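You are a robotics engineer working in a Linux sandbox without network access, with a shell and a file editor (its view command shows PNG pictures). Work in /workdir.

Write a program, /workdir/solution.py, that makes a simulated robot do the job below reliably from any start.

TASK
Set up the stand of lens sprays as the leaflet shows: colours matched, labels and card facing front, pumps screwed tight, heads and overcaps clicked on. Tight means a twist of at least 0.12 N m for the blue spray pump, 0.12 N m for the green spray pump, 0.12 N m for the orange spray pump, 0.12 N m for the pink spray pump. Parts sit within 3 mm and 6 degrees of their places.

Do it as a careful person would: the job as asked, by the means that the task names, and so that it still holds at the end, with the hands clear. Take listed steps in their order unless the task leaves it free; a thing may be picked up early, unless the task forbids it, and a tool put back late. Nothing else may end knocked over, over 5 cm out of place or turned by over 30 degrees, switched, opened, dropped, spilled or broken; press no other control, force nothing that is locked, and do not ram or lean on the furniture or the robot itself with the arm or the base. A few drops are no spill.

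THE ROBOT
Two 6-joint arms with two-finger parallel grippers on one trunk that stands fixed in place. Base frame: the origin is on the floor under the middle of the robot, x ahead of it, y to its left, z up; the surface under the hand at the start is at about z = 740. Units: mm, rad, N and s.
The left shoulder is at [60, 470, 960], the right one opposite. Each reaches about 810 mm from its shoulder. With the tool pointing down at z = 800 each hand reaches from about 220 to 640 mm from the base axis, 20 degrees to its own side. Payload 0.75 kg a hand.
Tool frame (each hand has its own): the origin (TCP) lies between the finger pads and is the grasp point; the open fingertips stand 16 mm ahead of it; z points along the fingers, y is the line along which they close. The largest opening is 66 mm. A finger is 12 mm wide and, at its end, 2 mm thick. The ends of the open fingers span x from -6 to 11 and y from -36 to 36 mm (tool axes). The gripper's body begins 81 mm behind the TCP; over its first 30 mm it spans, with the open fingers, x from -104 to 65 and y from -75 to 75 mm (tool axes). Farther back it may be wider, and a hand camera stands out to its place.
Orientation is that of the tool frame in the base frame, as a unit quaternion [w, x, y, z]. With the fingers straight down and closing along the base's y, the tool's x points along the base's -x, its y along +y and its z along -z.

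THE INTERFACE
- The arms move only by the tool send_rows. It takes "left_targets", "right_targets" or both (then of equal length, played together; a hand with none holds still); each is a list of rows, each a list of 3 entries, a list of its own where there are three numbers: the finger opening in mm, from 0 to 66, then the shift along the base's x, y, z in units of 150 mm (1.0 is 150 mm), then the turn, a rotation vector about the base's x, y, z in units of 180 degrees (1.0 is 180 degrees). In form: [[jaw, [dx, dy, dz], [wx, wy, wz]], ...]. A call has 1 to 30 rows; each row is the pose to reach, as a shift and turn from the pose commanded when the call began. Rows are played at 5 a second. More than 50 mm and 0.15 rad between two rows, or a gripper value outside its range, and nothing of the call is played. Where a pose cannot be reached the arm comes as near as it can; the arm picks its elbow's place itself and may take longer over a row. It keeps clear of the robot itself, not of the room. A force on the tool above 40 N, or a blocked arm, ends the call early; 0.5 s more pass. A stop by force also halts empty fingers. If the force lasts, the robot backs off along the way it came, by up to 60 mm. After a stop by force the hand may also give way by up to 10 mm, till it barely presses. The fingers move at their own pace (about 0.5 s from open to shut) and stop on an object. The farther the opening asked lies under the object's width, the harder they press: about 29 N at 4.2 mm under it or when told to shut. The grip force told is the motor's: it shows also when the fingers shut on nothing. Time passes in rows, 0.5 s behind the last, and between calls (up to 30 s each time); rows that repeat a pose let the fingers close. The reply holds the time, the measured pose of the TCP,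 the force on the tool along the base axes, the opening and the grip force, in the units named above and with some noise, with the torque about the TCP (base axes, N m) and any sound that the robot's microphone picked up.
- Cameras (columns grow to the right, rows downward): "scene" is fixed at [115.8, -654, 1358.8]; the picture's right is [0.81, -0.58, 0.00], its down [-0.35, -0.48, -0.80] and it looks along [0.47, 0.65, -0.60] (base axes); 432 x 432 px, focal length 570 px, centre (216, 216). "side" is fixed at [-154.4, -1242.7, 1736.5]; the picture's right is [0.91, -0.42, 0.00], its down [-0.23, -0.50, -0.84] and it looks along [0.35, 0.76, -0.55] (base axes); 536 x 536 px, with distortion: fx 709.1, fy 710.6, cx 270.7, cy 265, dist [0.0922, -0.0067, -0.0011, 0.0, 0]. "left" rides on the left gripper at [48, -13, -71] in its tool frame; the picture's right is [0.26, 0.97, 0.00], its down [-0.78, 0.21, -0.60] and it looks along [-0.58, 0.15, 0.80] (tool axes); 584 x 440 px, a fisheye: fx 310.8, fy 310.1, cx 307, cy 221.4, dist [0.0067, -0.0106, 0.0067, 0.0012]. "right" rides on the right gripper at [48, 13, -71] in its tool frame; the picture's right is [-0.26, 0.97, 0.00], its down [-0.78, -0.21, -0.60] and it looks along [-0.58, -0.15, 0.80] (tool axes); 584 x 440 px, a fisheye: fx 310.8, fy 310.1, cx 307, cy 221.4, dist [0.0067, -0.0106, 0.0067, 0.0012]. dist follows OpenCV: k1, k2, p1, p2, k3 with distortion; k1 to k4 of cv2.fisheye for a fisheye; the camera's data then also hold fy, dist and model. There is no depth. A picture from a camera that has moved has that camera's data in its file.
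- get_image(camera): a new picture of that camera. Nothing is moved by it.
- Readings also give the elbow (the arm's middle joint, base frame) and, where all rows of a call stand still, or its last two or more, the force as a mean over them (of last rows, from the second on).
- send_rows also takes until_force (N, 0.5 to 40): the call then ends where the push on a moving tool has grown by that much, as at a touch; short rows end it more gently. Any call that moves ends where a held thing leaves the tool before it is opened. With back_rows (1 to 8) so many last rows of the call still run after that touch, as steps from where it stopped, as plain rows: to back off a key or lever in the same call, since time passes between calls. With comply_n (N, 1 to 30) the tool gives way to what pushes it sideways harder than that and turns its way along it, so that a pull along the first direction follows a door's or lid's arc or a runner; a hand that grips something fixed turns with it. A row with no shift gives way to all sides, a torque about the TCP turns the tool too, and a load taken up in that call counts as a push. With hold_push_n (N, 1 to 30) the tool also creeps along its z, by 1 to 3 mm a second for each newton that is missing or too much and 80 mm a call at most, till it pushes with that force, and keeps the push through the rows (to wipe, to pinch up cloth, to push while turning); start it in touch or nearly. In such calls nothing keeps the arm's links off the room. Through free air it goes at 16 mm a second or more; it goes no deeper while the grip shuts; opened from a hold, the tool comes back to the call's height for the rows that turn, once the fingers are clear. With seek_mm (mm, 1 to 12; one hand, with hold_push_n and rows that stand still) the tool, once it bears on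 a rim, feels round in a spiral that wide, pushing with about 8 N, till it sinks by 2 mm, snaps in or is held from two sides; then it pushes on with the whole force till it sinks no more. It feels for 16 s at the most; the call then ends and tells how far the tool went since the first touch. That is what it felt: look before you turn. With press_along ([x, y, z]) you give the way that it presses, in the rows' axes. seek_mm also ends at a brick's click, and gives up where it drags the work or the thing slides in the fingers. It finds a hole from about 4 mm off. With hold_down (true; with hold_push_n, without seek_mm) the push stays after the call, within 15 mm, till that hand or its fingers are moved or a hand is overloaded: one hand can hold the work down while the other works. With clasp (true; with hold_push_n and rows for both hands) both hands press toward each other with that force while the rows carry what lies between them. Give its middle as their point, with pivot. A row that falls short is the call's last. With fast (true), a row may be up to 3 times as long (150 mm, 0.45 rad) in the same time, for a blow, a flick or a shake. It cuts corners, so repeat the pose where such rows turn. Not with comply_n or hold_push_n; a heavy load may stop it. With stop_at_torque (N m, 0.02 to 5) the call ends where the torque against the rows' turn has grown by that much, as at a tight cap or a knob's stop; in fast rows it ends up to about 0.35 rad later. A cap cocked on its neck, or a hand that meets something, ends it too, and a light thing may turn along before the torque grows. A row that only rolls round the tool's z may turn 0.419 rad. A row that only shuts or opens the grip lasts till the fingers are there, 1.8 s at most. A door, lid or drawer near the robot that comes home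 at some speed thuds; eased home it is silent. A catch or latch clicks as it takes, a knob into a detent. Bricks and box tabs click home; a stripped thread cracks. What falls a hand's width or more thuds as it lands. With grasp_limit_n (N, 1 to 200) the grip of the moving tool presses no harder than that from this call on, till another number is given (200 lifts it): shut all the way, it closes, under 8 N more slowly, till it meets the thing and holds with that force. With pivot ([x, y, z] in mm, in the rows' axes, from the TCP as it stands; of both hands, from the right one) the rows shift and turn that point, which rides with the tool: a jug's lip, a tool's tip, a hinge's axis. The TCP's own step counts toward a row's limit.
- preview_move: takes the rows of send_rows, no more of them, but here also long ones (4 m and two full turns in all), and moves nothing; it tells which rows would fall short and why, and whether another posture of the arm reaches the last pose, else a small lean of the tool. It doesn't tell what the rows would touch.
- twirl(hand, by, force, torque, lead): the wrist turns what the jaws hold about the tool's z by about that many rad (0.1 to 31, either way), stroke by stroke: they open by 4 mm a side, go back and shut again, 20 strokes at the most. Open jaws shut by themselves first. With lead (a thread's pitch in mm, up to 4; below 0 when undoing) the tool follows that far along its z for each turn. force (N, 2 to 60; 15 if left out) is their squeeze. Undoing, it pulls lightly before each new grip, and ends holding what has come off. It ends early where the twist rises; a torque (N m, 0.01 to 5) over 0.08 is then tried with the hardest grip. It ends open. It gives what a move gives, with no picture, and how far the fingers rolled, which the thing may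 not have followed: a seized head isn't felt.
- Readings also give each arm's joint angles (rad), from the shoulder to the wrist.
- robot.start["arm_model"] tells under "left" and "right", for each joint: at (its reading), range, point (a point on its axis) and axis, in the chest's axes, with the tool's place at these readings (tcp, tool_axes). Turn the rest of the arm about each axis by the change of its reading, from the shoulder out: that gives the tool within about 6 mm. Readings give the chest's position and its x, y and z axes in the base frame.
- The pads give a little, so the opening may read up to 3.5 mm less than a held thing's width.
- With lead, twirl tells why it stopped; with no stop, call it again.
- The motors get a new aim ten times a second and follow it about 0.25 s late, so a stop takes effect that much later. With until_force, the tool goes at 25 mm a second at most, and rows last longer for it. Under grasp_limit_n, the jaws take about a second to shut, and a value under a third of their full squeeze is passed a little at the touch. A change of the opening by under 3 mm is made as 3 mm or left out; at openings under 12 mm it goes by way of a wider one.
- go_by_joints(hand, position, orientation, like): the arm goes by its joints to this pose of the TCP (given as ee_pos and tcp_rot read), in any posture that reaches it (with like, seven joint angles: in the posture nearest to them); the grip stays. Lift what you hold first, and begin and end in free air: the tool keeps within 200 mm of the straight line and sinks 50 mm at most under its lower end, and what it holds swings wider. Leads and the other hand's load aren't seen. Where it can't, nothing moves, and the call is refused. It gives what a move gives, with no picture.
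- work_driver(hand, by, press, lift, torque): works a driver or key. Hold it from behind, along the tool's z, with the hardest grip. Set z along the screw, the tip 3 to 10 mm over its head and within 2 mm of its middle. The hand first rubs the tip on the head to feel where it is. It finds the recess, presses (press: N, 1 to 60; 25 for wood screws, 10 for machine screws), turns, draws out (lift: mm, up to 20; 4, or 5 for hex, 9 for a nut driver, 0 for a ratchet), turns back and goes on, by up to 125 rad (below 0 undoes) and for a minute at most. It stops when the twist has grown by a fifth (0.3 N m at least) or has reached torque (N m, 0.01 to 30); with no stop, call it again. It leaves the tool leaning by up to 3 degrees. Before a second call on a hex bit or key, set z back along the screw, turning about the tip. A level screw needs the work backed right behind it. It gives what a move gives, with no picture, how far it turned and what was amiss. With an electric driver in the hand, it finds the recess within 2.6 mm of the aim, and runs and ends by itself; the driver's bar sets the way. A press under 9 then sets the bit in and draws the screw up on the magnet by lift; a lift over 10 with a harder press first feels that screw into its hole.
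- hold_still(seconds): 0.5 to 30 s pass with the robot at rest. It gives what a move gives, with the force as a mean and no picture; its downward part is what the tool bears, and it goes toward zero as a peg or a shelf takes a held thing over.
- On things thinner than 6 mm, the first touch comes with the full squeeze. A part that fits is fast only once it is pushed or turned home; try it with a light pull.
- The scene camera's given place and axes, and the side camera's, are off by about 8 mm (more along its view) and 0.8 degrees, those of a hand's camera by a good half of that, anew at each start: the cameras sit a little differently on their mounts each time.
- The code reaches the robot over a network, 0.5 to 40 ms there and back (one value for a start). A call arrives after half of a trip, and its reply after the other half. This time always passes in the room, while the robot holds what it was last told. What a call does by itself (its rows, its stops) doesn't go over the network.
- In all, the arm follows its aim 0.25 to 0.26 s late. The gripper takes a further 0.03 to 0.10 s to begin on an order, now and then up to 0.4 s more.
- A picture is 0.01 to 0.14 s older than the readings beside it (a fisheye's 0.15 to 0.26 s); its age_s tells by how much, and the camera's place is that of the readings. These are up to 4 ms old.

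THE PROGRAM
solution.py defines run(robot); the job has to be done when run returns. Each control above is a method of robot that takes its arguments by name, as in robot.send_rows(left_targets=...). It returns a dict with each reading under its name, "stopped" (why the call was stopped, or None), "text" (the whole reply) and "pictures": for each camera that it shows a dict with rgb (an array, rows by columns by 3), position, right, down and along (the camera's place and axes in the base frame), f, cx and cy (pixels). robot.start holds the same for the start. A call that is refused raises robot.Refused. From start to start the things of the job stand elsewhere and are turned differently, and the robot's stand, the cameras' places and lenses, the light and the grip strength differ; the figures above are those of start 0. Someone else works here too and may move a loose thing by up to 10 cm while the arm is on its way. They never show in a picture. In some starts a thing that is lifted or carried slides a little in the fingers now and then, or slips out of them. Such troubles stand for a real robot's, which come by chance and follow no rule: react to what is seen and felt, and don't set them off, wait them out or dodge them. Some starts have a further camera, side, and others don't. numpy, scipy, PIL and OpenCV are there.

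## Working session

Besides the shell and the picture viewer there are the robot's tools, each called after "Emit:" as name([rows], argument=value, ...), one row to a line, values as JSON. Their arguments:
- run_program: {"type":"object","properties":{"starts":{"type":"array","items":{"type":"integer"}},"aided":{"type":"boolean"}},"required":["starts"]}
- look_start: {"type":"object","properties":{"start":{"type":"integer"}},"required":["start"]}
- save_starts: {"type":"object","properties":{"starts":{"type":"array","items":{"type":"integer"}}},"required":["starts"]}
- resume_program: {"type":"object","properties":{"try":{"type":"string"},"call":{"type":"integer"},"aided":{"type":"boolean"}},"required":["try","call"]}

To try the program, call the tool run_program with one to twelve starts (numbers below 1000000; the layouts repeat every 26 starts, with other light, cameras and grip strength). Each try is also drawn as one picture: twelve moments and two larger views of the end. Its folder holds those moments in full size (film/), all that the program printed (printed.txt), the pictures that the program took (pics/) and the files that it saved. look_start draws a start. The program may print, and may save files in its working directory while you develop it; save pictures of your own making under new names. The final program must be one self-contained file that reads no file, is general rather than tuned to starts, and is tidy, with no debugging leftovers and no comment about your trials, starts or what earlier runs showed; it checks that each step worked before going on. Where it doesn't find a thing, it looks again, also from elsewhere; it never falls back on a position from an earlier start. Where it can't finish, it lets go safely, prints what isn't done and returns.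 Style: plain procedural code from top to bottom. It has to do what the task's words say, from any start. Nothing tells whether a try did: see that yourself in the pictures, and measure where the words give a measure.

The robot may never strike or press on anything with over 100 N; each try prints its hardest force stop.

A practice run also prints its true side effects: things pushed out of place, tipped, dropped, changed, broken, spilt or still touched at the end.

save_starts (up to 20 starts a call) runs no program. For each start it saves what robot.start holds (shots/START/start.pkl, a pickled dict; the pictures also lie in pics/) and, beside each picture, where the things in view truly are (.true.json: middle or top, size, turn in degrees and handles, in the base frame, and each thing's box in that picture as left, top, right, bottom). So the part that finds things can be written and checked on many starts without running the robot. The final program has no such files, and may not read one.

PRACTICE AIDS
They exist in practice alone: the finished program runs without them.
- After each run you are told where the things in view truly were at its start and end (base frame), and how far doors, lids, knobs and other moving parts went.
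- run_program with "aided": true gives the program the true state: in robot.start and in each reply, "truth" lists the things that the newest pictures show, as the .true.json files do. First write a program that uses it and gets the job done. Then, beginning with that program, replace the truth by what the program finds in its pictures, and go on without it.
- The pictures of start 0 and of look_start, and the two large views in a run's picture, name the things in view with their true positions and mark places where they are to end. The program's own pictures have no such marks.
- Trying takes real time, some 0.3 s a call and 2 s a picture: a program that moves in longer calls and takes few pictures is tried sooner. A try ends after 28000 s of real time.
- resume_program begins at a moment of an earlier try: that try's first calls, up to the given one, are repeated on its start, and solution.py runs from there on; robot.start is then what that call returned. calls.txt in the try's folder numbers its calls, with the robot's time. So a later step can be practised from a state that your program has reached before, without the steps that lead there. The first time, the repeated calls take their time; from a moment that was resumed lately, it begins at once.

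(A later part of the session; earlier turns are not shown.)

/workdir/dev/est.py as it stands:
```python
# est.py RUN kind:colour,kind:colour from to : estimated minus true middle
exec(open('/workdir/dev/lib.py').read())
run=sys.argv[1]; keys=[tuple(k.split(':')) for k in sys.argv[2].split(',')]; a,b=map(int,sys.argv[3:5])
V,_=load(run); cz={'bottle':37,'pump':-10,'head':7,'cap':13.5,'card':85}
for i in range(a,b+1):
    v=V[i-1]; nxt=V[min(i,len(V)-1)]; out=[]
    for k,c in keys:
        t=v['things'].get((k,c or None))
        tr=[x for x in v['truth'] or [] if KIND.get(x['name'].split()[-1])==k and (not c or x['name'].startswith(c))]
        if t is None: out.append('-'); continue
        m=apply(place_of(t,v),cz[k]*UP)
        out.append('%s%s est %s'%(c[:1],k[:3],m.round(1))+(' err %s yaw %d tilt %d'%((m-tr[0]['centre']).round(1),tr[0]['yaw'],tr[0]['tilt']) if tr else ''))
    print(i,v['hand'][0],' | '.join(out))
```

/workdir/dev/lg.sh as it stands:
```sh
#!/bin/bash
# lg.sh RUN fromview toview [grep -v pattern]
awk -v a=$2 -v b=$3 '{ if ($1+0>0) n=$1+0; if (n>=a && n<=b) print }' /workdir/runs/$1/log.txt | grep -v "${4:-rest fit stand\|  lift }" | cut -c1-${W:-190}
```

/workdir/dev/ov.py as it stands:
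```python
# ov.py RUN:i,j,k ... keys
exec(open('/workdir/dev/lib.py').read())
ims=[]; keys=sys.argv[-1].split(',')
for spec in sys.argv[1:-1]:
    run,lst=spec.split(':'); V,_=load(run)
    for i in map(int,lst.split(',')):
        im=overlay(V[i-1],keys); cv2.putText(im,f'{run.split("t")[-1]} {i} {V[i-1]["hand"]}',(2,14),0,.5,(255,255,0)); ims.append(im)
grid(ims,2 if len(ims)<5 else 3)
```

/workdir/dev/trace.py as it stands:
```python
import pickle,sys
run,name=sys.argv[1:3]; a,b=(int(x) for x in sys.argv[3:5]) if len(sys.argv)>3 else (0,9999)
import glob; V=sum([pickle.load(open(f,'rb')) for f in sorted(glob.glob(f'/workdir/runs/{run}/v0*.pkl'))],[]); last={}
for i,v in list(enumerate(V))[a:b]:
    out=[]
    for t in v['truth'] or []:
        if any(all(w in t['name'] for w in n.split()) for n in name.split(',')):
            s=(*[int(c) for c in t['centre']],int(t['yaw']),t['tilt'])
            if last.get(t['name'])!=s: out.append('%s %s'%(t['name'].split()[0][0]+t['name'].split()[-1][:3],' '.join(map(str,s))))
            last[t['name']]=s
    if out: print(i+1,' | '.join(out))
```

```bash
cd /workdir && for s in 35 38 41 51; do echo == $s; n=$(grep 'MARK card ' runs/024_start$s/log.txt | awk '{print $1}'); W=150 dev/lg.sh 024_start$s $n 720 'rest fit .* \(bottle\|pump\|cap\)\|  lift\|rest fit stand\|RESULT\|SNAPPED' | awk '/corner/{c++; last=$0; next} {if(last!="")print c, last; last=""; c=0; print}' | head -32;  python3 dev/trace.py 024_start$s "card" $n 720 | tail -5 | tr '\n' ';'; done
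```

```text
== 35
 384 MARK card 2009
 384 PLAN card ([('left', (158), [([-86.0, 60.0], '', 1.2), ([-91.0, 60.0], '', 1.5)])], 0)
 385 rest fit card 0.6 [ 1.78 -1.79  0.26] -0.47
 386 rest fit card 0.48 [ 0.44 -0.12 -0.14] -0.1
 387 rest fit card 0.46 [ 0.22 -0.38 -0.37] -0.07
 387     desc (0.9)4.0/5.0 (0.3)2.0/1.0 (0.5)3.1/4.4 [-1.19  0.7 ] -1.3 
 387 width 1.9 27.8
 387 MARK card_left 2029
 389 held fit card [0.3  0.31 0.31 0.22 0.18 0.16] [ 2.85 -3.67 -3.95] [-0.61 -0.24 -0.77]
 389 MARK card_over 2037
 390 held fit card [0.33 0.27 0.26 0.28 0.25 0.28] [-0.12 -1.69  0.05] [ 0.65 -0.07  0.04]
1  390   corner [-3.12  3.13 15.8 ] [0.52 1.61 0.35]
 391 held fit card [0.33 0.29 0.26 0.28 0.27 0.28] [-0.09  0.64  0.03] [-0.05 -0.07 -0.35]
1  391   corner [-0.5  -0.41 16.08] [0.29 0.87 0.25]
 392 held fit card [0.33 0.23 0.27 0.28 0.26 0.27] [-0.09 -0.19  0.05] [-0.11 -0.06  0.33]
1  392   corner [-0.64 -0.52 16.21] [0.23 0.63 0.  ]
 393 held fit card [0.34 0.28 0.28 0.3  0.26 0.28] [-0.02  0.18  0.04] [-0.05 -0.04 -0.03]
1  393   corner [ 0.53 -1.72 15.9 ] [ 0.07  0.4  -0.02]
 394 held fit card [0.19 0.33 0.25 0.29 0.23 0.28] [2.34 2.08 0.82] [0.78 0.08 0.07]
1  394   corner [ 1.33 -6.31 13.56] [-0.11  0.56 -0.26]
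 395 held fit card [0.39 0.28 0.33 0.3  0.21 0.3 ] [ 0.18 -1.71 -0.01] [ 0.77  0.04 -0.  ]
1  395   corner [  1.46 -11.32  13.77] [-0.91  0.44 -0.19]
 396 held fit card [0.4  0.34 0.34 0.3  0.22 0.28] [ 0.14 -1.24 -0.02] [ 1.57 -0.03  0.58]
1  396   corner [  1.75 -14.72  12.09] [-1.    0.91 -0.67]
 397 rest fit card 0.38 [ 0.65 -0.03 -0.18] 0.09
 397 MISS card 0.38 [11.99  9.44] [-0.67  0.08 -0.42]
>>>> card: it does not sit down in the groove
 397 TROUBLE card_to_slot 2055
 399 rest fit card 0.17 [-0.27 -6.26  1.35] 2.07
 400 rest fit card 0.29 [ 0.41 -8.94 -1.58] -1.31
 400 PLAN card ([('left', (158), [([-88.0, 53.0], '', 1.5), ([-90.0, 60.0], '', 0.8)])], 0)
 401 rest fit card 0.59 [-3.57 -7.5   2.03] -0.67
415 hcar 506 15 866 -90 4;416 hcar 507 15 864 -90 4;418 hcar 509 16 850 -91 2;419 hcar 507 17 847 -90 1;420 hcar 505 19 844 -91 2;== 38
 370 MARK card 1991
 370 PLAN card ([('left', (158), [([-86.0, 20.0], '', 8.3), ([-92.0, 20.0], '', 5.9)])], 4)
 371 rest fit card 0.56 [ 1.76 -1.03  0.69] -0.27
 372 rest fit card 0.45 [ 0.28  0.45 -0.28] 0.07
 373 rest fit card 0.42 [-0.05 -0.42 -0.57] -0.12
 373     desc (1.3)3.1/0.7 (0.3)2.4/3.3 (0.2)1.1/-0.2 (0.2)1.4/3.4 [-1.19 -0.56] -2.1 
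 373 width 2.6 13.6
 373 width 2.3 2.0
 374 held fit card [0.74] [-3.02 -0.58  0.13] [-0.73 -0.84  0.27]
 374 MARK card_left 2016
 376 held fit card [0.47 0.38 0.39 0.24 0.14 0.09] [0.63 0.2  1.46] [ 0.31  0.01 -0.52]
 376 MARK card_over 2025
 377 held fit card [0.37 0.31 0.21 0.24 0.15 0.21] [-0.21  0.11  0.76] [ 0.2  -0.14 -0.01]
1  377   corner [ 0.3   0.48 23.59] [ 0.18  0.09 -0.32]
 378 held fit card [0.37 0.3  0.2  0.24 0.15 0.22] [0.19 0.38 0.06] [0.01 0.02 0.11]
1  378   corner [ 1.17 -0.23 23.96] [ 0.08 -0.04 -0.28]
 379 held fit card [0.38 0.31 0.2  0.23 0.15 0.21] [-0.7   0.6   0.24] [-0.14 -0.1   0.08]
1  379   corner [-1.22 -0.91 22.53] [-0.12  0.36 -0.3 ]
 380 held fit card [0.37 0.31 0.2  0.26 0.13 0.22] [-0.7  -0.49  0.32] [ 0.02 -0.3   0.02]
1  380   corner [-2.8  -1.57 22.12] [-0.36  0.6  -0.32]
 381 held fit card [0.38 0.31 0.2  0.24 0.13 0.22] [-0.13 -0.64  0.08] [ 0.04  0.01 -0.08]
1  381   corner [-2.36 -2.3  22.08] [-0.44  0.43 -0.37]
 382 held fit card [0.37 0.31 0.2  0.23 0.15 0.2 ] [-0.24 -1.29  0.49] [ 0.17 -0.03 -0.28]
1  382   corner [-1.11 -1.87 21.68] [-0.47  0.16 -0.51]
 383 held fit card [0.37 0.31 0.21 0.24 0.15 0.23] [ 0.55  1.97 -0.34] [-0.09  0.16  0.43]
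1  383   corner [ 1.62 -1.28 20.39] [-0.52 -0.3  -0.44]
 384 held fit card [0.38 0.31 0.22 0.24 0.16 0.22] [-0.4  -1.22  0.56] [ 0.29 -0.33 -0.18]
1  384   corner [ 0.5  -0.97 18.  ] [-0.7   0.47 -0.32]
 385 held fit card [0.38 0.3  0.21 0.24 0.16 0.23] [-0.05  0.01  0.3 ] [-0.02 -0.16 -0.  ]
1  385   corner [ 0.47 -1.13 18.04] [-0.82  0.41 -0.36]
 386 held fit card [0.35 0.3  0.21 0.26 0.23 0.23] [ 1.13  0.73 -0.71] [-0.3   0.54 -0.02]
1  386   corner [ 4.05  0.24 25.72] [ 0.33 -0.14  0.7 ]
429 hcar 562 -71 867 -88 3;430 hcar 562 -71 866 -88 3;431 hcar 563 -74 852 -89 1;432 hcar 562 -75 844 -89 0;433 hcar 561 -75 844 -89 0;== 41
 550 MARK card 2766
 550 PLAN card ([('left', (158), [([-73.0, 20.0], '', 18.7), ([-90.0, 20.0], '', 4.3)])], 17)
 551 rest fit card 0.61 [2.41 0.49 0.48] 0.17
 552 rest fit card 0.53 [-0.18  0.12  0.14] -0.2
 553 rest fit card 0.49 [ 0.04 -0.16 -0.19] -0.08
 553     desc (1.3)3.2/3.1 (0.3)2.0/0.4 (0.2)1.6/0.1 (0.4)1.5/3.6 [-0.23 -0.42] -2.1 
 553 width 6.5 23.1
 553   SAID stopped in row 2 (left hand): the force on the tool passed its limit at 40 N (the readings are from after the stop); the commanded pose is
>>>> card: the left arm was stopped: stopped in row 2 (left hand): the force on the tool passed its limit at 40 N (the readings are from after the sto
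 553 TROUBLE card_to_slot 2793
 554 PLAN card ([('right', (158), [([89.0, 30.0], '', 3.6), ([90.0, 30.0], '', 3.6)])], 0)
 555 held fit card [0.15 0.14 0.13 0.14 0.15 0.09] [ 0.19 -1.63 -0.79] [-0.24  0.28 -0.14]
>>>> card: the card is not where it was
 555 TROUBLE card_to_slot 2801
>>>> enough
 555 MARK end 2801
551 hcar 689 80 835 -90 4;554 hcar 688 82 854 -89 3;555 hcar 479 43 959 -58 18;== 51
 465 MARK card 2408
 465 PLAN card ([('left', (158), [([-86.0, 20.0], '', 7.9), ([-92.0, 20.0], '', 5.3)])], 4)
 466 rest fit card 0.61 [ 2.12 -0.73  2.41] 0.01
 467 rest fit card 0.48 [-0.31  0.17  0.07] -0.14
 468 rest fit card 0.47 [ 0.11 -0.35 -0.23] -0.03
 468     desc (2.0)3.6/6.0 (1.5)0.0/-0.2 [ 0.1  -0.23] -0.2 
 468 width 2.5 14.6
 468 width 2.2 2.0
 469 held fit card [0.4  0.64] [ 8.76 -0.82 -7.88] [-0.08  2.3   0.19]
 469 MARK card_left 2430
 471 held fit card [0.36 0.34 0.17 0.33 0.16 0.16] [-2.3   0.06  4.04] [ 0.48 -1.77 -0.15]
 471 MARK card_over 2438
 472 held fit card [0.29 0.27 0.19 0.3  0.22 0.29] [-23.8    0.13  17.12] [-0.21 -8.57 -0.12]
1  472   corner [  0.95 -25.52  60.22] [-9.01  0.24  0.4 ]
 473 held fit card [0.3  0.3  0.17 0.3  0.14 0.15] [-1.11  1.    1.26] [-0.26 -0.88 -0.11]
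1  473   corner [-5.9  -9.79 52.29] [-8.64  1.02 -0.89]
 474 held fit card [0.29 0.3  0.17 0.3  0.14 0.2 ] [-12.13  -1.98   7.09] [ 0.46 -4.23 -0.01]
1  474   corner [ -5.98 -14.9   62.25] [-12.34   1.41  -1.2 ]
 475 held fit card [0.36 0.31 0.29 0.3  0.14 0.16] [-0.97 -1.49  0.42] [ 0.46 -0.48 -0.02]
1  475   corner [-4.75 -7.28 59.11] [-12.26   1.45  -1.69]
 476 held fit card [0.32 0.3  0.25 0.3  0.14 0.18] [-0.86  0.87  0.51] [-0.03 -0.54  0.03]
1  476   corner [-2.38 -3.05 53.21] [-11.97   1.79  -1.41]
 477 held fit card [0.33 0.29 0.24 0.29 0.24 0.19] [-0.23 -2.04  0.08] [ 0.33 -0.03 -0.61]
1  477   corner [ 2.51 -3.37 53.19] [-12.03   2.31  -0.32]
 478 held fit card [0.33 0.3  0.22 0.3  0.19 0.2 ] [-0.52  0.55  0.3 ] [-0.13 -0.27 -0.23]
1  478   corner [-0.12 -3.61 52.85] [-11.93   1.8   -0.94]
 479 held fit card [0.34 0.31 0.21 0.31 0.22 0.2 ] [-0.94 -1.63  0.38] [ 0.28 -0.46 -0.38]
1  479   corner [-0.63 -3.54 53.03] [-12.04   1.79  -1.13]
 480 held fit card [0.33 0.3  0.22 0.3  0.21 0.2 ] [-0.82 -1.2   0.49] [ 0.23 -0.46 -0.42]
1  480   corner [-0.83 -2.87 51.92] [-11.9    2.03  -1.18]
 481 held fit card [0.33 0.31 0.25 0.3  0.22 0.2 ] [-0.97 -2.21  0.36] [ 0.37 -0.43 -0.59]
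1  481   corner [-0.99 -2.59 51.3 ] [-11.81   2.21  -1.28]
502 hcar 490 7 873 -87 19;503 hcar 491 7 873 -88 19;504 hcar 491 8 872 -88 19;506 hcar 422 -3 999 -103 23;510 hcar 419 20 978 -95 21;
```

```bash
cd /workdir && python3 dev/ov.py 024_start45:409,414 024_start35:388,391 024_start51:470,472 card,stand; python3 dev/est.py 024_start35 card:,bottle:pink 387 391;python3 dev/est.py 024_start51 card:,bottle:orange 469 473; python3 dev/est.py 024_start38 card:,bottle:orange 376 378
```

```text
387 l car est [582.4 189.8 835.2] err [-6.6  9.8  0.2] yaw -90 tilt 4 | pbot est [459.1 -63.1 796.4] err [-2.9  7.9  0.4] yaw -92 tilt 0
388 r car est [504.5  23.7 897.4] err [-0.5  2.7 -1.6] yaw -91 tilt 3 | pbot est [459.1 -63.1 796.4] err [-1.9  6.9  0.4] yaw -92 tilt 0
389 r car est [504.5  23.7 897.4] err [-0.5  2.7 -1.6] yaw -91 tilt 3 | pbot est [459.1 -63.1 796.4] err [-1.9  6.9  0.4] yaw -92 tilt 0
390 r car est [501.8  25.3 868.8] err [-3.2 10.3  0.8] yaw -90 tilt 2 | pbot est [457.7 -62.9 797.5] err [-3.3  7.1  1.5] yaw -92 tilt 0
391 r car est [501.8  22.1 868.7] err [-4.2 10.1  0.7] yaw -90 tilt 1 | pbot est [457.7 -62.9 797.5] err [-3.3  7.1  1.5] yaw -92 tilt 0
469 r car est [646.2  76.4 875.2] err [ 0.2 -6.6  7.2] yaw -86 tilt 4 | obot est [ 504.2 -123.7  796.8] err [-1.8 -0.7  0.8] yaw -92 tilt 0
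470 r car est [ 554.4 -100.5  901. ] err [-0.6  1.5 -1. ] yaw -92 tilt 2 | obot est [ 504.2 -123.7  796.8] err [-1.8 -0.7  0.8] yaw -92 tilt 0
471 r car est [ 554.3 -100.6  900.8] err [-0.7  1.4 -1.2] yaw -92 tilt 2 | obot est [ 504.2 -123.7  796.8] err [-1.8 -0.7  0.8] yaw -92 tilt 0
472 r car est [ 550.6 -100.   878. ] err [ -0.4  11.  -16. ] yaw -91 tilt 6 | obot est [ 504.9 -123.8  795.9] err [-1.1 -0.8 -0.1] yaw -92 tilt 0
473 r car est [546.8 -96.5 885.5] err [-1.2  1.5 -5.5] yaw -92 tilt 8 | obot est [ 504.9 -123.8  795.9] err [-1.1 -0.8 -0.1] yaw -92 tilt 0
376 r car est [564.1 -89.9 899.2] err [-3.9 -6.9  0.2] yaw -91 tilt 3 | obot est [ 517.4 -112.4  795.2] err [-0.6 -7.4 -0.8] yaw -92 tilt 0
377 r car est [561.  -87.2 874.9] err [-3.  -8.2 -1.1] yaw -91 tilt 3 | obot est [ 514.3 -111.9  796.3] err [-3.7 -6.9  0.3] yaw -92 tilt 0
378 r car est [561.5 -88.3 875.2] err [-2.5 -9.3 -0.8] yaw -91 tilt 3 | obot est [ 514.3 -111.9  796.3] err [-3.7 -6.9  0.3] yaw -92 tilt 0
```

View /tmp/m.png

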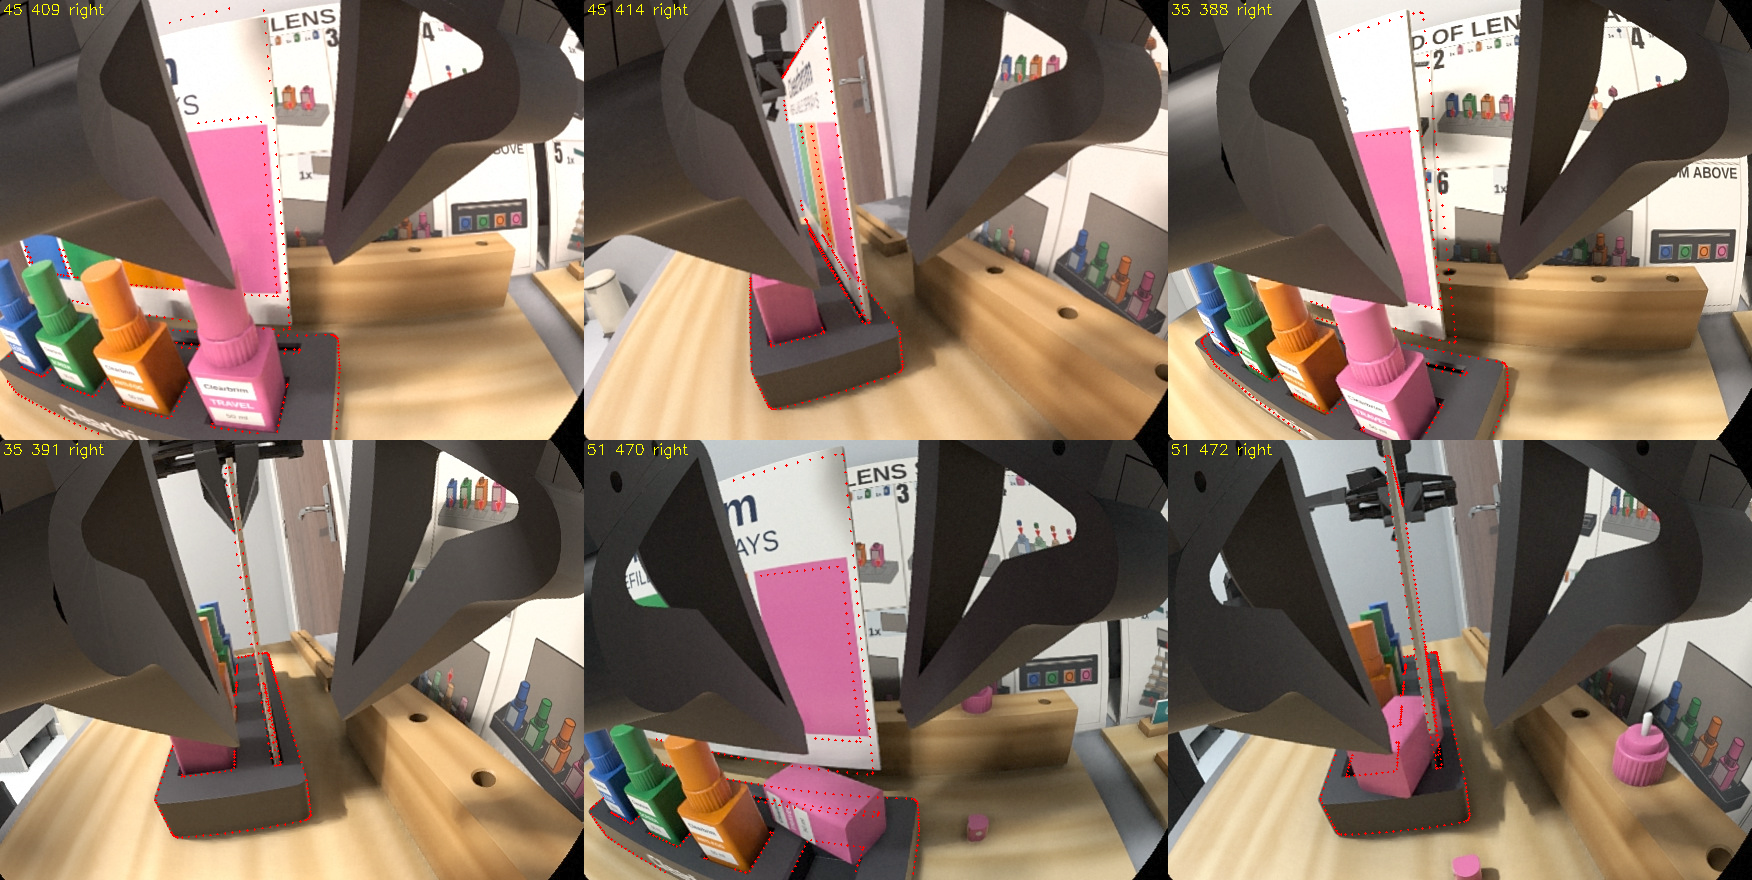

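```bash
cd /workdir && W=110 dev/lg.sh 024_start38 384 416 'rest fit .* \(bottle\|pump\|cap\)\|  lift\|rest fit stand\|held fit' | cut -c1-75 | paste - - ; python3 dev/trace.py 024_start38 "card,pink bottle" 376 416 | tr '\n' ';'; echo; for s in 26 46 47; do n=$(grep 'MARK head_blue' runs/024_start$s/log.txt | awk '{print $1}'); python3 dev/est.py 024_start$s head:blue $((n+1)) $((n+1)); grep -m4 -E 'inspect blue head|PLAN blue head' runs/024_start$s/log.txt | cut -c1-170; done
```

```text
 384   corner [ 0.5  -0.97 18.  ] [-0.7   0.47 -0.32]	 385   corner [ 0.47 -1.13 18.04] [-0.82  0.41 -0.36]
 386   corner [ 4.05  0.24 25.72] [ 0.33 -0.14  0.7 ]	 387   corner [ 2.31  1.52 22.27] [ 0.71 -0.07  0.53]
 388   corner [-2.54 -0.49 24.21] [ 0.38  0.23 -0.02]	 389   corner [-2.04 -0.18 21.77] [ 0.53  0.15 -0.02]
 390   corner [ 4.02 -0.37 21.68] [ 0.23 -0.6   0.4 ]	 391   corner [-0.04 -0.8  21.6 ] [ 0.37 -0.12  0.14]
 392   corner [-2.7  -0.81 21.22] [ 0.38  0.17 -0.12]	 393   corner [-1.23 -0.74 22.43] [0.31 0.07 0.03]
 394   corner [ 1.45 -0.15 22.54] [ 0.26 -0.23  0.17]	 395   corner [ 5.72  0.26 23.19] [ 0.24 -0.78  0.36]
 396   corner [ 4.13 -0.05 22.73] [ 0.24 -0.58  0.29]	 397   corner [-1.87  0.52 20.3 ] [ 0.33  0.18 -0.12]
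 398   corner [ 1.62  0.1  19.76] [0.1  0.02 0.13]	 399   corner [-0.01 -0.66 20.3 ] [ 0.    0.01 -0.11]
 400   corner [-0.94 -0.31 19.29] [-0.2  -0.07 -0.26]	 401   corner [-4.59 -1.28 25.46] [ 0.05  0.6  -0.23]
 402   corner [-4.85 -1.81 25.74] [-0.14  0.54 -0.37]	 403   corner [-4.11  0.06 24.63] [ 0.16  0.14 -0.56]
 404   corner [-2.39  0.68 20.87] [ 0.15  0.09 -0.45]	 405   corner [ 0.16  0.65 20.11] [ 0.27 -0.23 -0.25]
 406   corner [ 0.   -0.17 19.71] [0.07 0.12 0.01]	 407   corner [-0.18 -0.13 19.72] [0.11 0.18 0.02]
 408   corner [ 0.12  0.7  15.66] [0.43 0.23 0.16]	 409   corner [ 0.03  0.78 15.04] [0.49 0.25 0.18]
 410   corner [-0.65 -7.18 21.14] [-0.62 -0.25 -0.42]	 411   corner [-0.79 -8.82 16.66] [-0.34 -0.22 -0.2 ]
 412   corner [ -0.55 -10.07  16.53] [-1.16  0.27 -0.22]	 413   corner [ -0.18 -12.9   12.4 ] [-1.31  0.64 -0.04]
 414 rest fit card 0.31 [ 1.34 -1.31  0.49] 0.28	 414 MISS card 0.31 [13.2   5.13] [-2.09  0.9  -1.88]
>>>> card: it does not sit down in the groove	 414 TROUBLE card_to_slot 2105
 416 rest fit card 0.74 [ 1.31 -4.09  2.11] 0.21	 416 PLAN card ([('right', (158), [([92.0, 36.0], '', 3.1), ([88.0, 30.0], 
377 pbot 517 -164 796 -92 0 | hcar 564 -79 876 -91 3;379 hcar 562 -80 874 -91 3;380 hcar 561 -79 872 -91 3;381 hcar 562 -80 872 -92 3;382 hcar 564 -79 872 -92 3;383 hcar 564 -79 870 -92 3;384 hcar 564 -78 868 -91 3;385 hcar 564 -78 867 -92 3;386 hcar 565 -79 878 -90 4;387 hcar 563 -78 875 -91 4;388 hcar 560 -80 877 -91 4;389 hcar 562 -80 875 -91 4;390 hcar 566 -80 873 -91 4;391 hcar 560 -80 874 -91 4;393 hcar 562 -80 875 -91 4;394 hcar 566 -79 875 -91 4;395 hcar 567 -78 875 -91 4;396 hcar 565 -79 875 -91 3;397 hcar 561 -78 872 -91 3;398 hcar 564 -79 871 -91 3;399 hcar 563 -79 871 -91 3;400 hcar 562 -78 869 -91 3;401 hcar 559 -79 876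 -91 4;402 hcar 559 -79 877 -92 3;403 hcar 560 -78 877 -92 3;404 hcar 562 -78 872 -91 4;405 hcar 563 -78 872 -91 4;406 hcar 563 -78 871 -91 3;408 hcar 563 -78 867 -91 4;410 hcar 562 -80 864 -92 1;411 hcar 562 -83 863 -91 2;412 hcar 563 -83 861 -91 3;413 hcar 563 -88 859 -91 4;414 hcar 564 -86 855 -91 6;
273 r bhea est [ 490.  -238.6  757.6] err [-3.  -3.6  1.6] yaw -90 tilt 0
 272 PLAN blue head ([('right', (10.0), [([-16.0, 65.0], '', 0.7), ([-15.0, 65.0], '', 0.7)]), ('left', (10.0), [([0.0, 60.0], '', 0.6), ([-0.0, 60.0], '', 0.0)])], 0)
 278 PLAN blue head ([('left', (10.0), [([-2.0, 60.0], '', 0.6), ([-0.0, 60.0], '', 0.0)])], 0)
 284 inspect blue head [351.49 -51.45 757.78] [ 0.98  0.19 -0.  ] 1.0 [-0.99  0.16  0.  ] ((0.6473064511625972), (0.14125392006101806))
 285 inspect blue head [351.75 -50.63 757.9 ] [1.   0.03 0.  ] 1.0 None ((1.8822134692857704), (0.04290942556252453))
280 r bhea est [ 498.8 -185.4  759.1] err [ 5.8 -0.4  3.1] yaw -90 tilt 0
 279 PLAN blue head ([('right', (10.0), [([-2.0, 60.0], '', 0.6), ([0.0, 60.0], '', 0.6)]), ('left', (10.0), [([0.0, 60.0], '', 0.6), ([-1.0, 60.0], '', 0.0)])], 0)
 284 inspect blue head [ 468.42 -144.93  758.52] [ 0.99  0.16 -0.  ] 1.0 None ((1.2763974145225936), (0.21159995283802907))
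 285 inspect blue head [ 467.44 -145.99  759.6 ] [ 0.93  0.37 -0.  ] 1.0 None ((1.5312572679956715), (0.19198009497799942))
 285 PLAN blue head ([('right', (10.0), [([-19.0, 65.0], '', 0.7), ([-0.0, 65.0], '', 0.7)]), ('left', (10.0), [([-0.0, 65.0], '', 0.7), ([-30.0, 65.0], '', 0.2)])], 0)
284 r bhea est [ 445.4 -335.4  754.8] err [ 1.4 -1.4 -1.2] yaw -90 tilt 0
 283 PLAN blue head ([('right', (10.0), [([44.0, 65.0], '', 2.9), ([45.0, 65.0], '', 0.2)])], 0)
 289 inspect blue head [ 424.74 -253.24  756.53] [0.99 0.17 0.  ] 1.0 [-1.  0. -0.] ((0.004800496433769768), (0.0))
 290 inspect blue head [ 425.82 -250.06  753.37] [ 0.99 -0.17  0.  ] 1.0 None ((2.395698124124595), (0.12752894097587722))
 290 PLAN blue head ([('right', (10.0), [([-1.0, 55.0], '', 1.3), ([1.0, 55.0], '', 0.3)])], 0)
```

```bash
cd /workdir && wc -l src/*.py && cat src/a_arm.py src/b_move.py
```

```text
   139 src/a_arm.py
   219 src/b_move.py
   169 src/c_cam.py
   140 src/d_shape.py
   151 src/e_see.py
   153 src/f_plan.py
   148 src/g_grasp.py
   315 src/h_find.py
   410 src/i_ops.py
   313 src/j_job.py
    58 src/k_run.py
  2215 total
"""Sets up the stand of lens sprays: bottles, pumps, heads, overcaps and header card."""
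import cv2
import numpy as np
from scipy import sparse
from scipy.sparse.csgraph import connected_components
from scipy.spatial import ConvexHull
from scipy.spatial.transform import Rotation

# ---------------------------------------------------------------- frames and arm geometry
# A pose is a 4 x 4 matrix in the base frame; lengths are in mm, angles in rad.

HANDS = ("left", "right")
SIDE = {"left": -1.0, "right": 1.0}
OTHER = {"left": "right", "right": "left"}
UPPER_ARM, FOREARM, TOOL_LENGTH, ELBOW_BEND = 305.85, 300.0, 199.7, 0.196
TOOL_AXES = np.array([[0.0, 0, 1], [0, 1, 0], [-1, 0, 0]])
# the joint angles that moves are planned in, and the wider stops that the motors' aim is kept in
JOINT_LOW = np.array([-1.2, -1.0, 0.44, -2.0, 0.25, -2.9])
JOINT_HIGH = np.array([2.6, 1.2, 2.75, 2.0, 2.1, 2.9])
JOINT_STOPS = np.array([[-2.9, -1.7, 0.3, -2.9, -1.7, -2.95], [2.9, 1.218, 3.0, 2.9, 2.17, 2.95]])
UP, FRONT = np.array([0.0, 0, 1]), np.array([-1.0, 0, 0])
DEG = np.pi / 180

STATE = {}


class Failed(Exception):
    """A step could not be done."""


def turn(axis, angle):
    """Rotation matrices about the x (0), y (1) or z (2) axis."""
    angle = np.asarray(angle, float)
    i, j = (axis + 1) % 3, (axis + 2) % 3
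    rot = np.zeros(angle.shape + (3, 3))
    rot[..., axis, axis] = 1
    rot[..., i, i] = rot[..., j, j] = np.cos(angle)
    rot[..., j, i] = np.sin(angle)
    rot[..., i, j] = -np.sin(angle)
    return rot


def pose(place=(0, 0, 0), rot=np.eye(3)):
    place = np.asarray(place, float)
    frame = np.zeros(np.broadcast_shapes(place.shape[:-1], rot.shape[:-2]) + (4, 4))
    frame[..., :3, :3], frame[..., :3, 3], frame[..., 3, 3] = rot, place, 1
    return frame


def inverse(frame):
    return np.linalg.inv(frame)


def moved(frame, shift):
    return pose(frame[..., :3, 3] + shift, frame[..., :3, :3])


def apply(frame, points):
    return np.asarray(points, float) @ frame[..., :3, :3].swapaxes(-1, -2) + (
        frame[..., None, :3, 3] if np.ndim(points) > 1 else frame[..., :3, 3])


def rotvec(rot):
    return Rotation.from_matrix(rot).as_rotvec()


def spin(vector):
    return Rotation.from_rotvec(vector).as_matrix()


def norm(vectors):
    return np.linalg.norm(vectors, axis=-1)


def unit(vectors):
    return vectors / (norm(vectors)[..., None] + 1e-12)


def wrap(angle):
    return (angle + np.pi) % (2 * np.pi) - np.pi


def aimed(heading, pitch, roll=0.0):
    """Tool axes with the fingers pointing along a heading and pitched down."""
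    return turn(2, heading) @ turn(1, pitch) @ turn(0, roll) @ TOOL_AXES


def shoulder(hand):
    return np.array([60.0, -470 * SIDE[hand], 960])


def linkage(hand, q):
    """Tool pose, joint places and joint axes for one or many sets of six joint angles."""
    side, q = SIDE[hand], np.moveaxis(np.asarray(q, float), -1, 0)
    waist = turn(2, side * q[0])
    base = shoulder(hand) + 0 * waist[..., 2]
    elbow = base + (waist @ turn(1, q[1] + ELBOW_BEND))[..., 2] * UPPER_ARM
    fore = waist @ turn(1, q[1] + q[2] - np.pi / 2)
    wrist = elbow + fore[..., 0] * FOREARM
    bent = fore @ turn(0, side * q[3]) @ turn(1, q[4])
    tool = pose(wrist + bent[..., 0] * TOOL_LENGTH, bent @ turn(0, side * q[5]) @ TOOL_AXES)
    places = np.stack([base, base, elbow, wrist, wrist, wrist], -2)
    axes = np.stack([side * waist[..., 2], waist[..., 1], waist[..., 1],
                     side * fore[..., 0], bent[..., 1], side * bent[..., 0]], -2)
    return tool, places, axes


def forward(hand, q):
    return linkage(hand, q)[0]


def jacobian(hand, q, point):
    """Shift of a point on the tool and turn of the tool for each joint's turn."""
    _, places, axes = linkage(hand, q)
    return np.vstack([np.cross(axes, point - places).T, axes.T])


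def solve_joints(hand, tool):
    """Joint angles for one or many tool poses; a pose out of reach gives a stretched arm."""
    side, rot = SIDE[hand], tool[..., :3, :3]
    wrist = tool[..., :3, 3] - rot[..., 2] * TOOL_LENGTH - shoulder(hand)
    cosine = (norm(wrist) ** 2 - UPPER_ARM ** 2 - FOREARM ** 2) / (2 * UPPER_ARM * FOREARM)
    bend = np.arccos(np.clip(cosine, -1, 0.99))
    waist = np.arctan2(wrist[..., 1], wrist[..., 0])
    lean = np.arctan2(norm(wrist[..., :2]), wrist[..., 2]) - np.arctan2(
        FOREARM * np.sin(bend), UPPER_ARM + FOREARM * np.cos(bend))
    rest = (turn(2, waist) @ turn(1, lean + bend - np.pi / 2)).swapaxes(-1, -2) @ rot @ TOOL_AXES.T
    return np.stack([side * waist, lean - ELBOW_BEND, bend + ELBOW_BEND,
                     side * np.arctan2(rest[..., 1, 0], -rest[..., 2, 0]),
                     np.arccos(np.clip(rest[..., 0, 0], -1, 1)),
                     side * np.arctan2(rest[..., 0, 1], rest[..., 0, 2])], -1)


def joint_room(hand, tool):
    """How far the joint nearest to its limit is from it (below 0: out of reach)."""
    q = solve_joints(hand, tool) - STATE["offset"][hand]
    return np.minimum(q - JOINT_LOW, JOINT_HIGH - q).min(-1)


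# ---------------------------------------------------------------- moving the soft arms
# Joint angles here are true ones: the reading plus the calibrated offset. The motors' aim
# lies beyond them by the sag under gravity, the friction and a bias that is learnt on the way.

FRICTION = np.array([0.0012, 0.012, 0.005, 0.0035, 0.005, 0.003])
STIFFNESS = np.array([400.0, 250, 220, 150, 100, 20]) * 1000


def call(name, **arguments):
    try:
        reply = getattr(STATE["robot"], name)(**arguments)
    except STATE["robot"].Refused as refusal:
        raise Failed(f"{name} was refused: {refusal}")
    if "left_ee_pos" in reply:
        STATE["reading"] = reply
    heard = reply["text"].partition("heard:")[2]
    STATE["snaps"] = max(STATE["snaps"] + ("snap" in heard) - ("pop" in heard), 0)
    return reply


def read_arm(hand, reading):
    """Joint angles and tool pose as the motors report them."""
    q = np.array(reading[hand + "_joint angles"], float)[[0, 1, 3, 4, 5, 6]]
    return q, pose(reading[hand + "_ee_pos"], forward(hand, q)[:3, :3])


def joints(hand):
    return read_arm(hand, STATE["reading"])[0] + STATE["offset"][hand]


def tool_pose(hand, reading=None):
    q, tool = read_arm(hand, reading or STATE["reading"])
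    return moved(forward(hand, q + STATE["offset"][hand]), tool[:3, 3] - forward(hand, q)[:3, 3])


def opening(hand):
    return STATE["reading"][hand + "_grip_width"]


def sag(hand, q):
    tool, _, axes = linkage(hand, q)
    lever = axes @ np.cross(tool[:3, 2], -UP)
    fore = np.cos(q[1] + q[2] - np.pi / 2)
    return np.array([0, 16 * (np.sin(q[1] + ELBOW_BEND) + 0.6 * fore + 0.15 * lever[1]),
                     7 * (fore + 0.25 * lever[2]), 10 * lever[3], 6 * lever[4], 0]) / 1000


def play(hand, aims, jaw=None, pace=30.0, rest=0, **options):
    """Takes the motors' aim through joint angles, at so many mm a row."""
    if jaw is not None:
        STATE["jaw"][hand] = float(np.clip(jaw, 0, 66))
    path = [STATE["aim"][hand]]
    for aim in np.clip(np.reshape(aims, (-1, 6)), *JOINT_STOPS):
        line = np.linspace(path[-1], aim, 9)
        tools = forward(hand, line)
        turns = norm(rotvec(tools[1:, :3, :3] @ tools[:-1, :3, :3].swapaxes(1, 2)))
        rows = max(8 * norm(np.diff(tools[:, :3, 3], axis=0)).max() / pace, 8 * turns.max() / 0.14,
                   np.abs(aim - path[-1]).max() / 0.2, 1)
        path += list(np.linspace(path[-1], aim, int(np.ceil(rows)) + 1)[1:])
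    path = path[1:] + [path[-1]] * rest
    for part in np.array_split(np.array(path), (len(path) + 23) // 24):
        begin, tools = forward(hand, STATE["aim"][hand]), forward(hand, part)
        shifts = (tools[:, :3, 3] - begin[:3, 3]) / 150
        turns = rotvec(tools[:, :3, :3] @ begin[:3, :3].T) / np.pi
        rows = [[STATE["jaw"][hand], s.tolist(), t.tolist()] for s, t in zip(shifts, turns)]
        reply = call("send_rows", **{hand + "_targets": rows}, **options)
        if reply["stopped"] or "out of reach" in reply["text"]:
            resume(hand)
            raise Failed(f"the {hand} arm was stopped: {reply['stopped'] or 'out of reach'}")
        STATE["aim"][hand] = part[-1]


def resume(hand):
    """Gives the motors a known aim, at the place where the arm is."""
    q = joints(hand)
    STATE["aim"][hand], STATE["drag"][hand], STATE["known"][hand] = q - STATE["offset"][hand], np.zeros(6), False
    aim = np.clip(STATE["aim"][hand] - sag(hand, q) + STATE["bias"][hand], *JOINT_STOPS)
    tool = forward(hand, aim)
    call("go_by_joints", hand=hand, position=tool[:3, 3].tolist(),
         orientation=np.roll(Rotation.from_matrix(tool[:3, :3]).as_quat(), 1).tolist(),
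         like=np.insert(aim, 2, 0).tolist())
    STATE["aim"][hand], STATE["known"][hand] = aim, True


def drive(hand, path, force=None, point=None, **options):
    """Goes through true joint angles; with a force, the arm leans on a point with it."""
    aims, last, drag = [], joints(hand), STATE["drag"][hand]
    for q in path:
        drag = np.where(np.abs(q - last) > 0.0012, np.sign(q - last), drag)
        aim = q - STATE["offset"][hand] - sag(hand, q) + FRICTION * drag + STATE["bias"][hand]
        if force is not None:
            aim = aim + jacobian(hand, q, point)[:3].T @ force / STIFFNESS
        aims.append(aim)
        last = q
    STATE["drag"][hand] = drag
    play(hand, aims, **options)


def learn_bias(hand):
    """After a move in free air: what the aim holds beyond sag and friction."""
    q = joints(hand)
    bias = STATE["aim"][hand] - q + STATE["offset"][hand] + sag(hand, q) - FRICTION * STATE["drag"][hand]
    STATE["bias"][hand] = np.clip(bias, -0.035, 0.035)


def line_to(hand, goal, step=12.0):
    """Joint angles along the straight way to a tool pose."""
    begin = tool_pose(hand)
    shift, twist = goal[:3, 3] - begin[:3, 3], rotvec(goal[:3, :3] @ begin[:3, :3].T)
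    share = np.linspace(0, 1, int(max(norm(shift) / step, norm(twist) / 0.1)) + 2)[1:, None]
    tools = pose(begin[:3, 3] + share * shift, spin(share * twist) @ begin[:3, :3])
    path = np.clip(solve_joints(hand, tools), *(JOINT_STOPS + STATE["offset"][hand]))
    if norm((forward(hand, path) - tools)[:, :3, 3]).max() > 15 or path[:, 4].min() < 0.05:
        raise Failed(f"the {hand} arm cannot reach along its way")
    return path


def slide(hand, goal, step=12.0, **options):
    drive(hand, line_to(hand, goal, step), **options)
    learn_bias(hand)


def miss_at(hand, goal, spot, height=None):
    """How far a spot of the tool, and the tool's turn, are off a goal once the shoulder has swung it to a height."""
    tool = tool_pose(hand)
    miss = np.r_[apply(tool, spot) - apply(goal, spot), rotvec(tool[:3, :3] @ goal[:3, :3].T)]
    swing = jacobian(hand, joints(hand), apply(tool, spot))[:, 1]
    return miss if height is None else miss + swing * (height - miss[2]) / swing[2]


def steer(hand, spot, miss, drop, follow):
    """One small step: the shoulder drops, the other joints follow by their own measure, the light ones undo a miss."""
    slopes, light = jacobian(hand, joints(hand), apply(tool_pose(hand), spot)), [0, 3, 4, 5]
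    weight, change = np.r_[3, 3, 0.5, np.full(3, 70.0)], np.zeros(6)
    part = slopes[:, light] * weight[:, None]
    change[light] = -np.linalg.solve(part.T @ part + 150 * np.eye(4), part.T @ (miss * weight * (1, 1, 0, 1, 1, 1)))
    whole = slopes * np.repeat([1, 300], 3)[:, None]
    plumb = np.linalg.solve(whole.T @ whole + np.diag([0, 0, 2500, 0, 0, 0]), -whole[2])
    change += plumb * follow
    change[1] -= (drop + follow * slopes[2] @ plumb) / slopes[2, 1]
    drag = np.where(np.abs(change) > (0.0003, np.inf, np.inf, 0.0008, 0.0008, 0.003), np.sign(change), STATE["drag"][hand])
    drag[1] = 1 if drop else drag[1]
    aim = STATE["aim"][hand] + change + 0.7 * FRICTION * (drag - STATE["drag"][hand])
    STEERS.append([hand, change, STATE["drag"][hand], drag, aim - STATE["aim"][hand], joints(hand), tool_pose(hand)])
    STATE["drag"][hand] = drag
    play(hand, [aim], pace=4)
    STEERS[-1] += [joints(hand), tool_pose(hand)]


def descend(hand, goal, spot, entry=0.0, lowest=0.0, step=4.0, within=0.45):
    """Lowers a spot of the tool along the plumb line through its goal, steering it to the entry.

    It bears on something when it lags more than the sticky shoulder usually makes it.
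    Returns the height over the goal at which it ends.
    """
    lag, usual, waited, hover = 0.0, None, 0, max(entry + 2, lowest)
    level = height = miss_at(hand, goal, spot)[2]
    trace = []
    for _ in range(60):
        near, guided = entry - 1.5 < height < entry + 5, height < entry - 0.5
        miss = miss_at(hand, goal, spot, entry if near else level)
        astray = not guided and norm(miss[:2]) > within
        wait = astray and height < hover + 1.5 and waited < 7
        bears = lag - (4.0 if usual is None else usual) > (4.5 if height < entry + 2 else 15)
        if bears or STATE["snaps"] or (height < lowest + 0.8 and not wait):
            break
        drop = 0 if wait else min(step, height - (hover if height > hover + 1.5 else lowest))
        follow, level = (0, entry) if near else (level - height + drop / 2, height - drop / 2)
        steer(hand, spot, 0.8 * miss * astray, drop, follow)
        sunk = height - miss_at(hand, goal, spot)[2]
        if drop and sunk > max(0.4 * drop, 0.9):
            usual = max(lag, lag + drop - sunk, -np.inf if usual is None else usual)
        lag, waited, height = lag + (drop - sunk) * (drop > 0), waited + wait, height - sunk
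        trace.append("(%.1f)%.1f/%.1f" % (norm(miss[:2]), drop, sunk))
    note("    desc", " ".join(trace), miss[:2], round(height, 1), "STOP" * bool(bears))
    return height


def rub(hand, goal, spot):
    """Moves a spot that bears on a rim round its goal in a growing spiral, till it sinks."""
    height = miss_at(hand, goal, spot)[2]
    trace = []
    for step in range(24):
        aside = turn(2, step * 50 * DEG)[:, 0] * (0.8 + 0.12 * step)
        steer(hand, spot, 0.8 * miss_at(hand, moved(goal, aside), spot), 0.2, 0)
        trace.append("%.1f,%.1f,%.1f" % tuple(miss_at(hand, goal, spot)[:3]))
        if miss_at(hand, goal, spot)[2] < height - 1.5:
            break
    note("    RUB", step, round(height, 1), " ".join(trace), STATE["reading"][hand + "_wrist_force"])


def lift(hand, height):
    """Draws the hand straight up, unless its load snaps on; no joint is sent on ahead of those that stick."""
    begin = tool_pose(hand)
    drive(hand, line_to(hand, moved(begin, 4 * UP)), pace=4)
    for _ in range(int(height / 5) + 7):
        risen = (tool_pose(hand) - begin)[2, 3]
        note("   lift", (tool_pose(hand) - begin)[:3, 3], rotvec(tool_pose(hand)[:3, :3] @ begin[:3, :3].T) / DEG)
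        if STATE["snaps"]:
            return
        if risen > height - 3:
            return learn_bias(hand)
        play(hand, [STATE["aim"][hand] + 0.85 * (solve_joints(hand, moved(begin, (risen + 7) * UP)) - joints(hand))], pace=4)
    raise Failed(f"the {hand} hand's load is stuck")


def set_jaw(hand, jaw, **options):
    play(hand, [], jaw=jaw, rest=3, **options)


def take_over(robot):
    STATE.update(robot=robot, reading=robot.start, things={}, lens={}, known={}, snaps=0)
    for name in ("offset", "mount", "aim", "drag", "bias"):
        STATE[name] = {hand: np.zeros(6) for hand in HANDS}
    STATE["jaw"] = {hand: 66.0 for hand in HANDS}
    for hand in HANDS:
        resume(hand)
```

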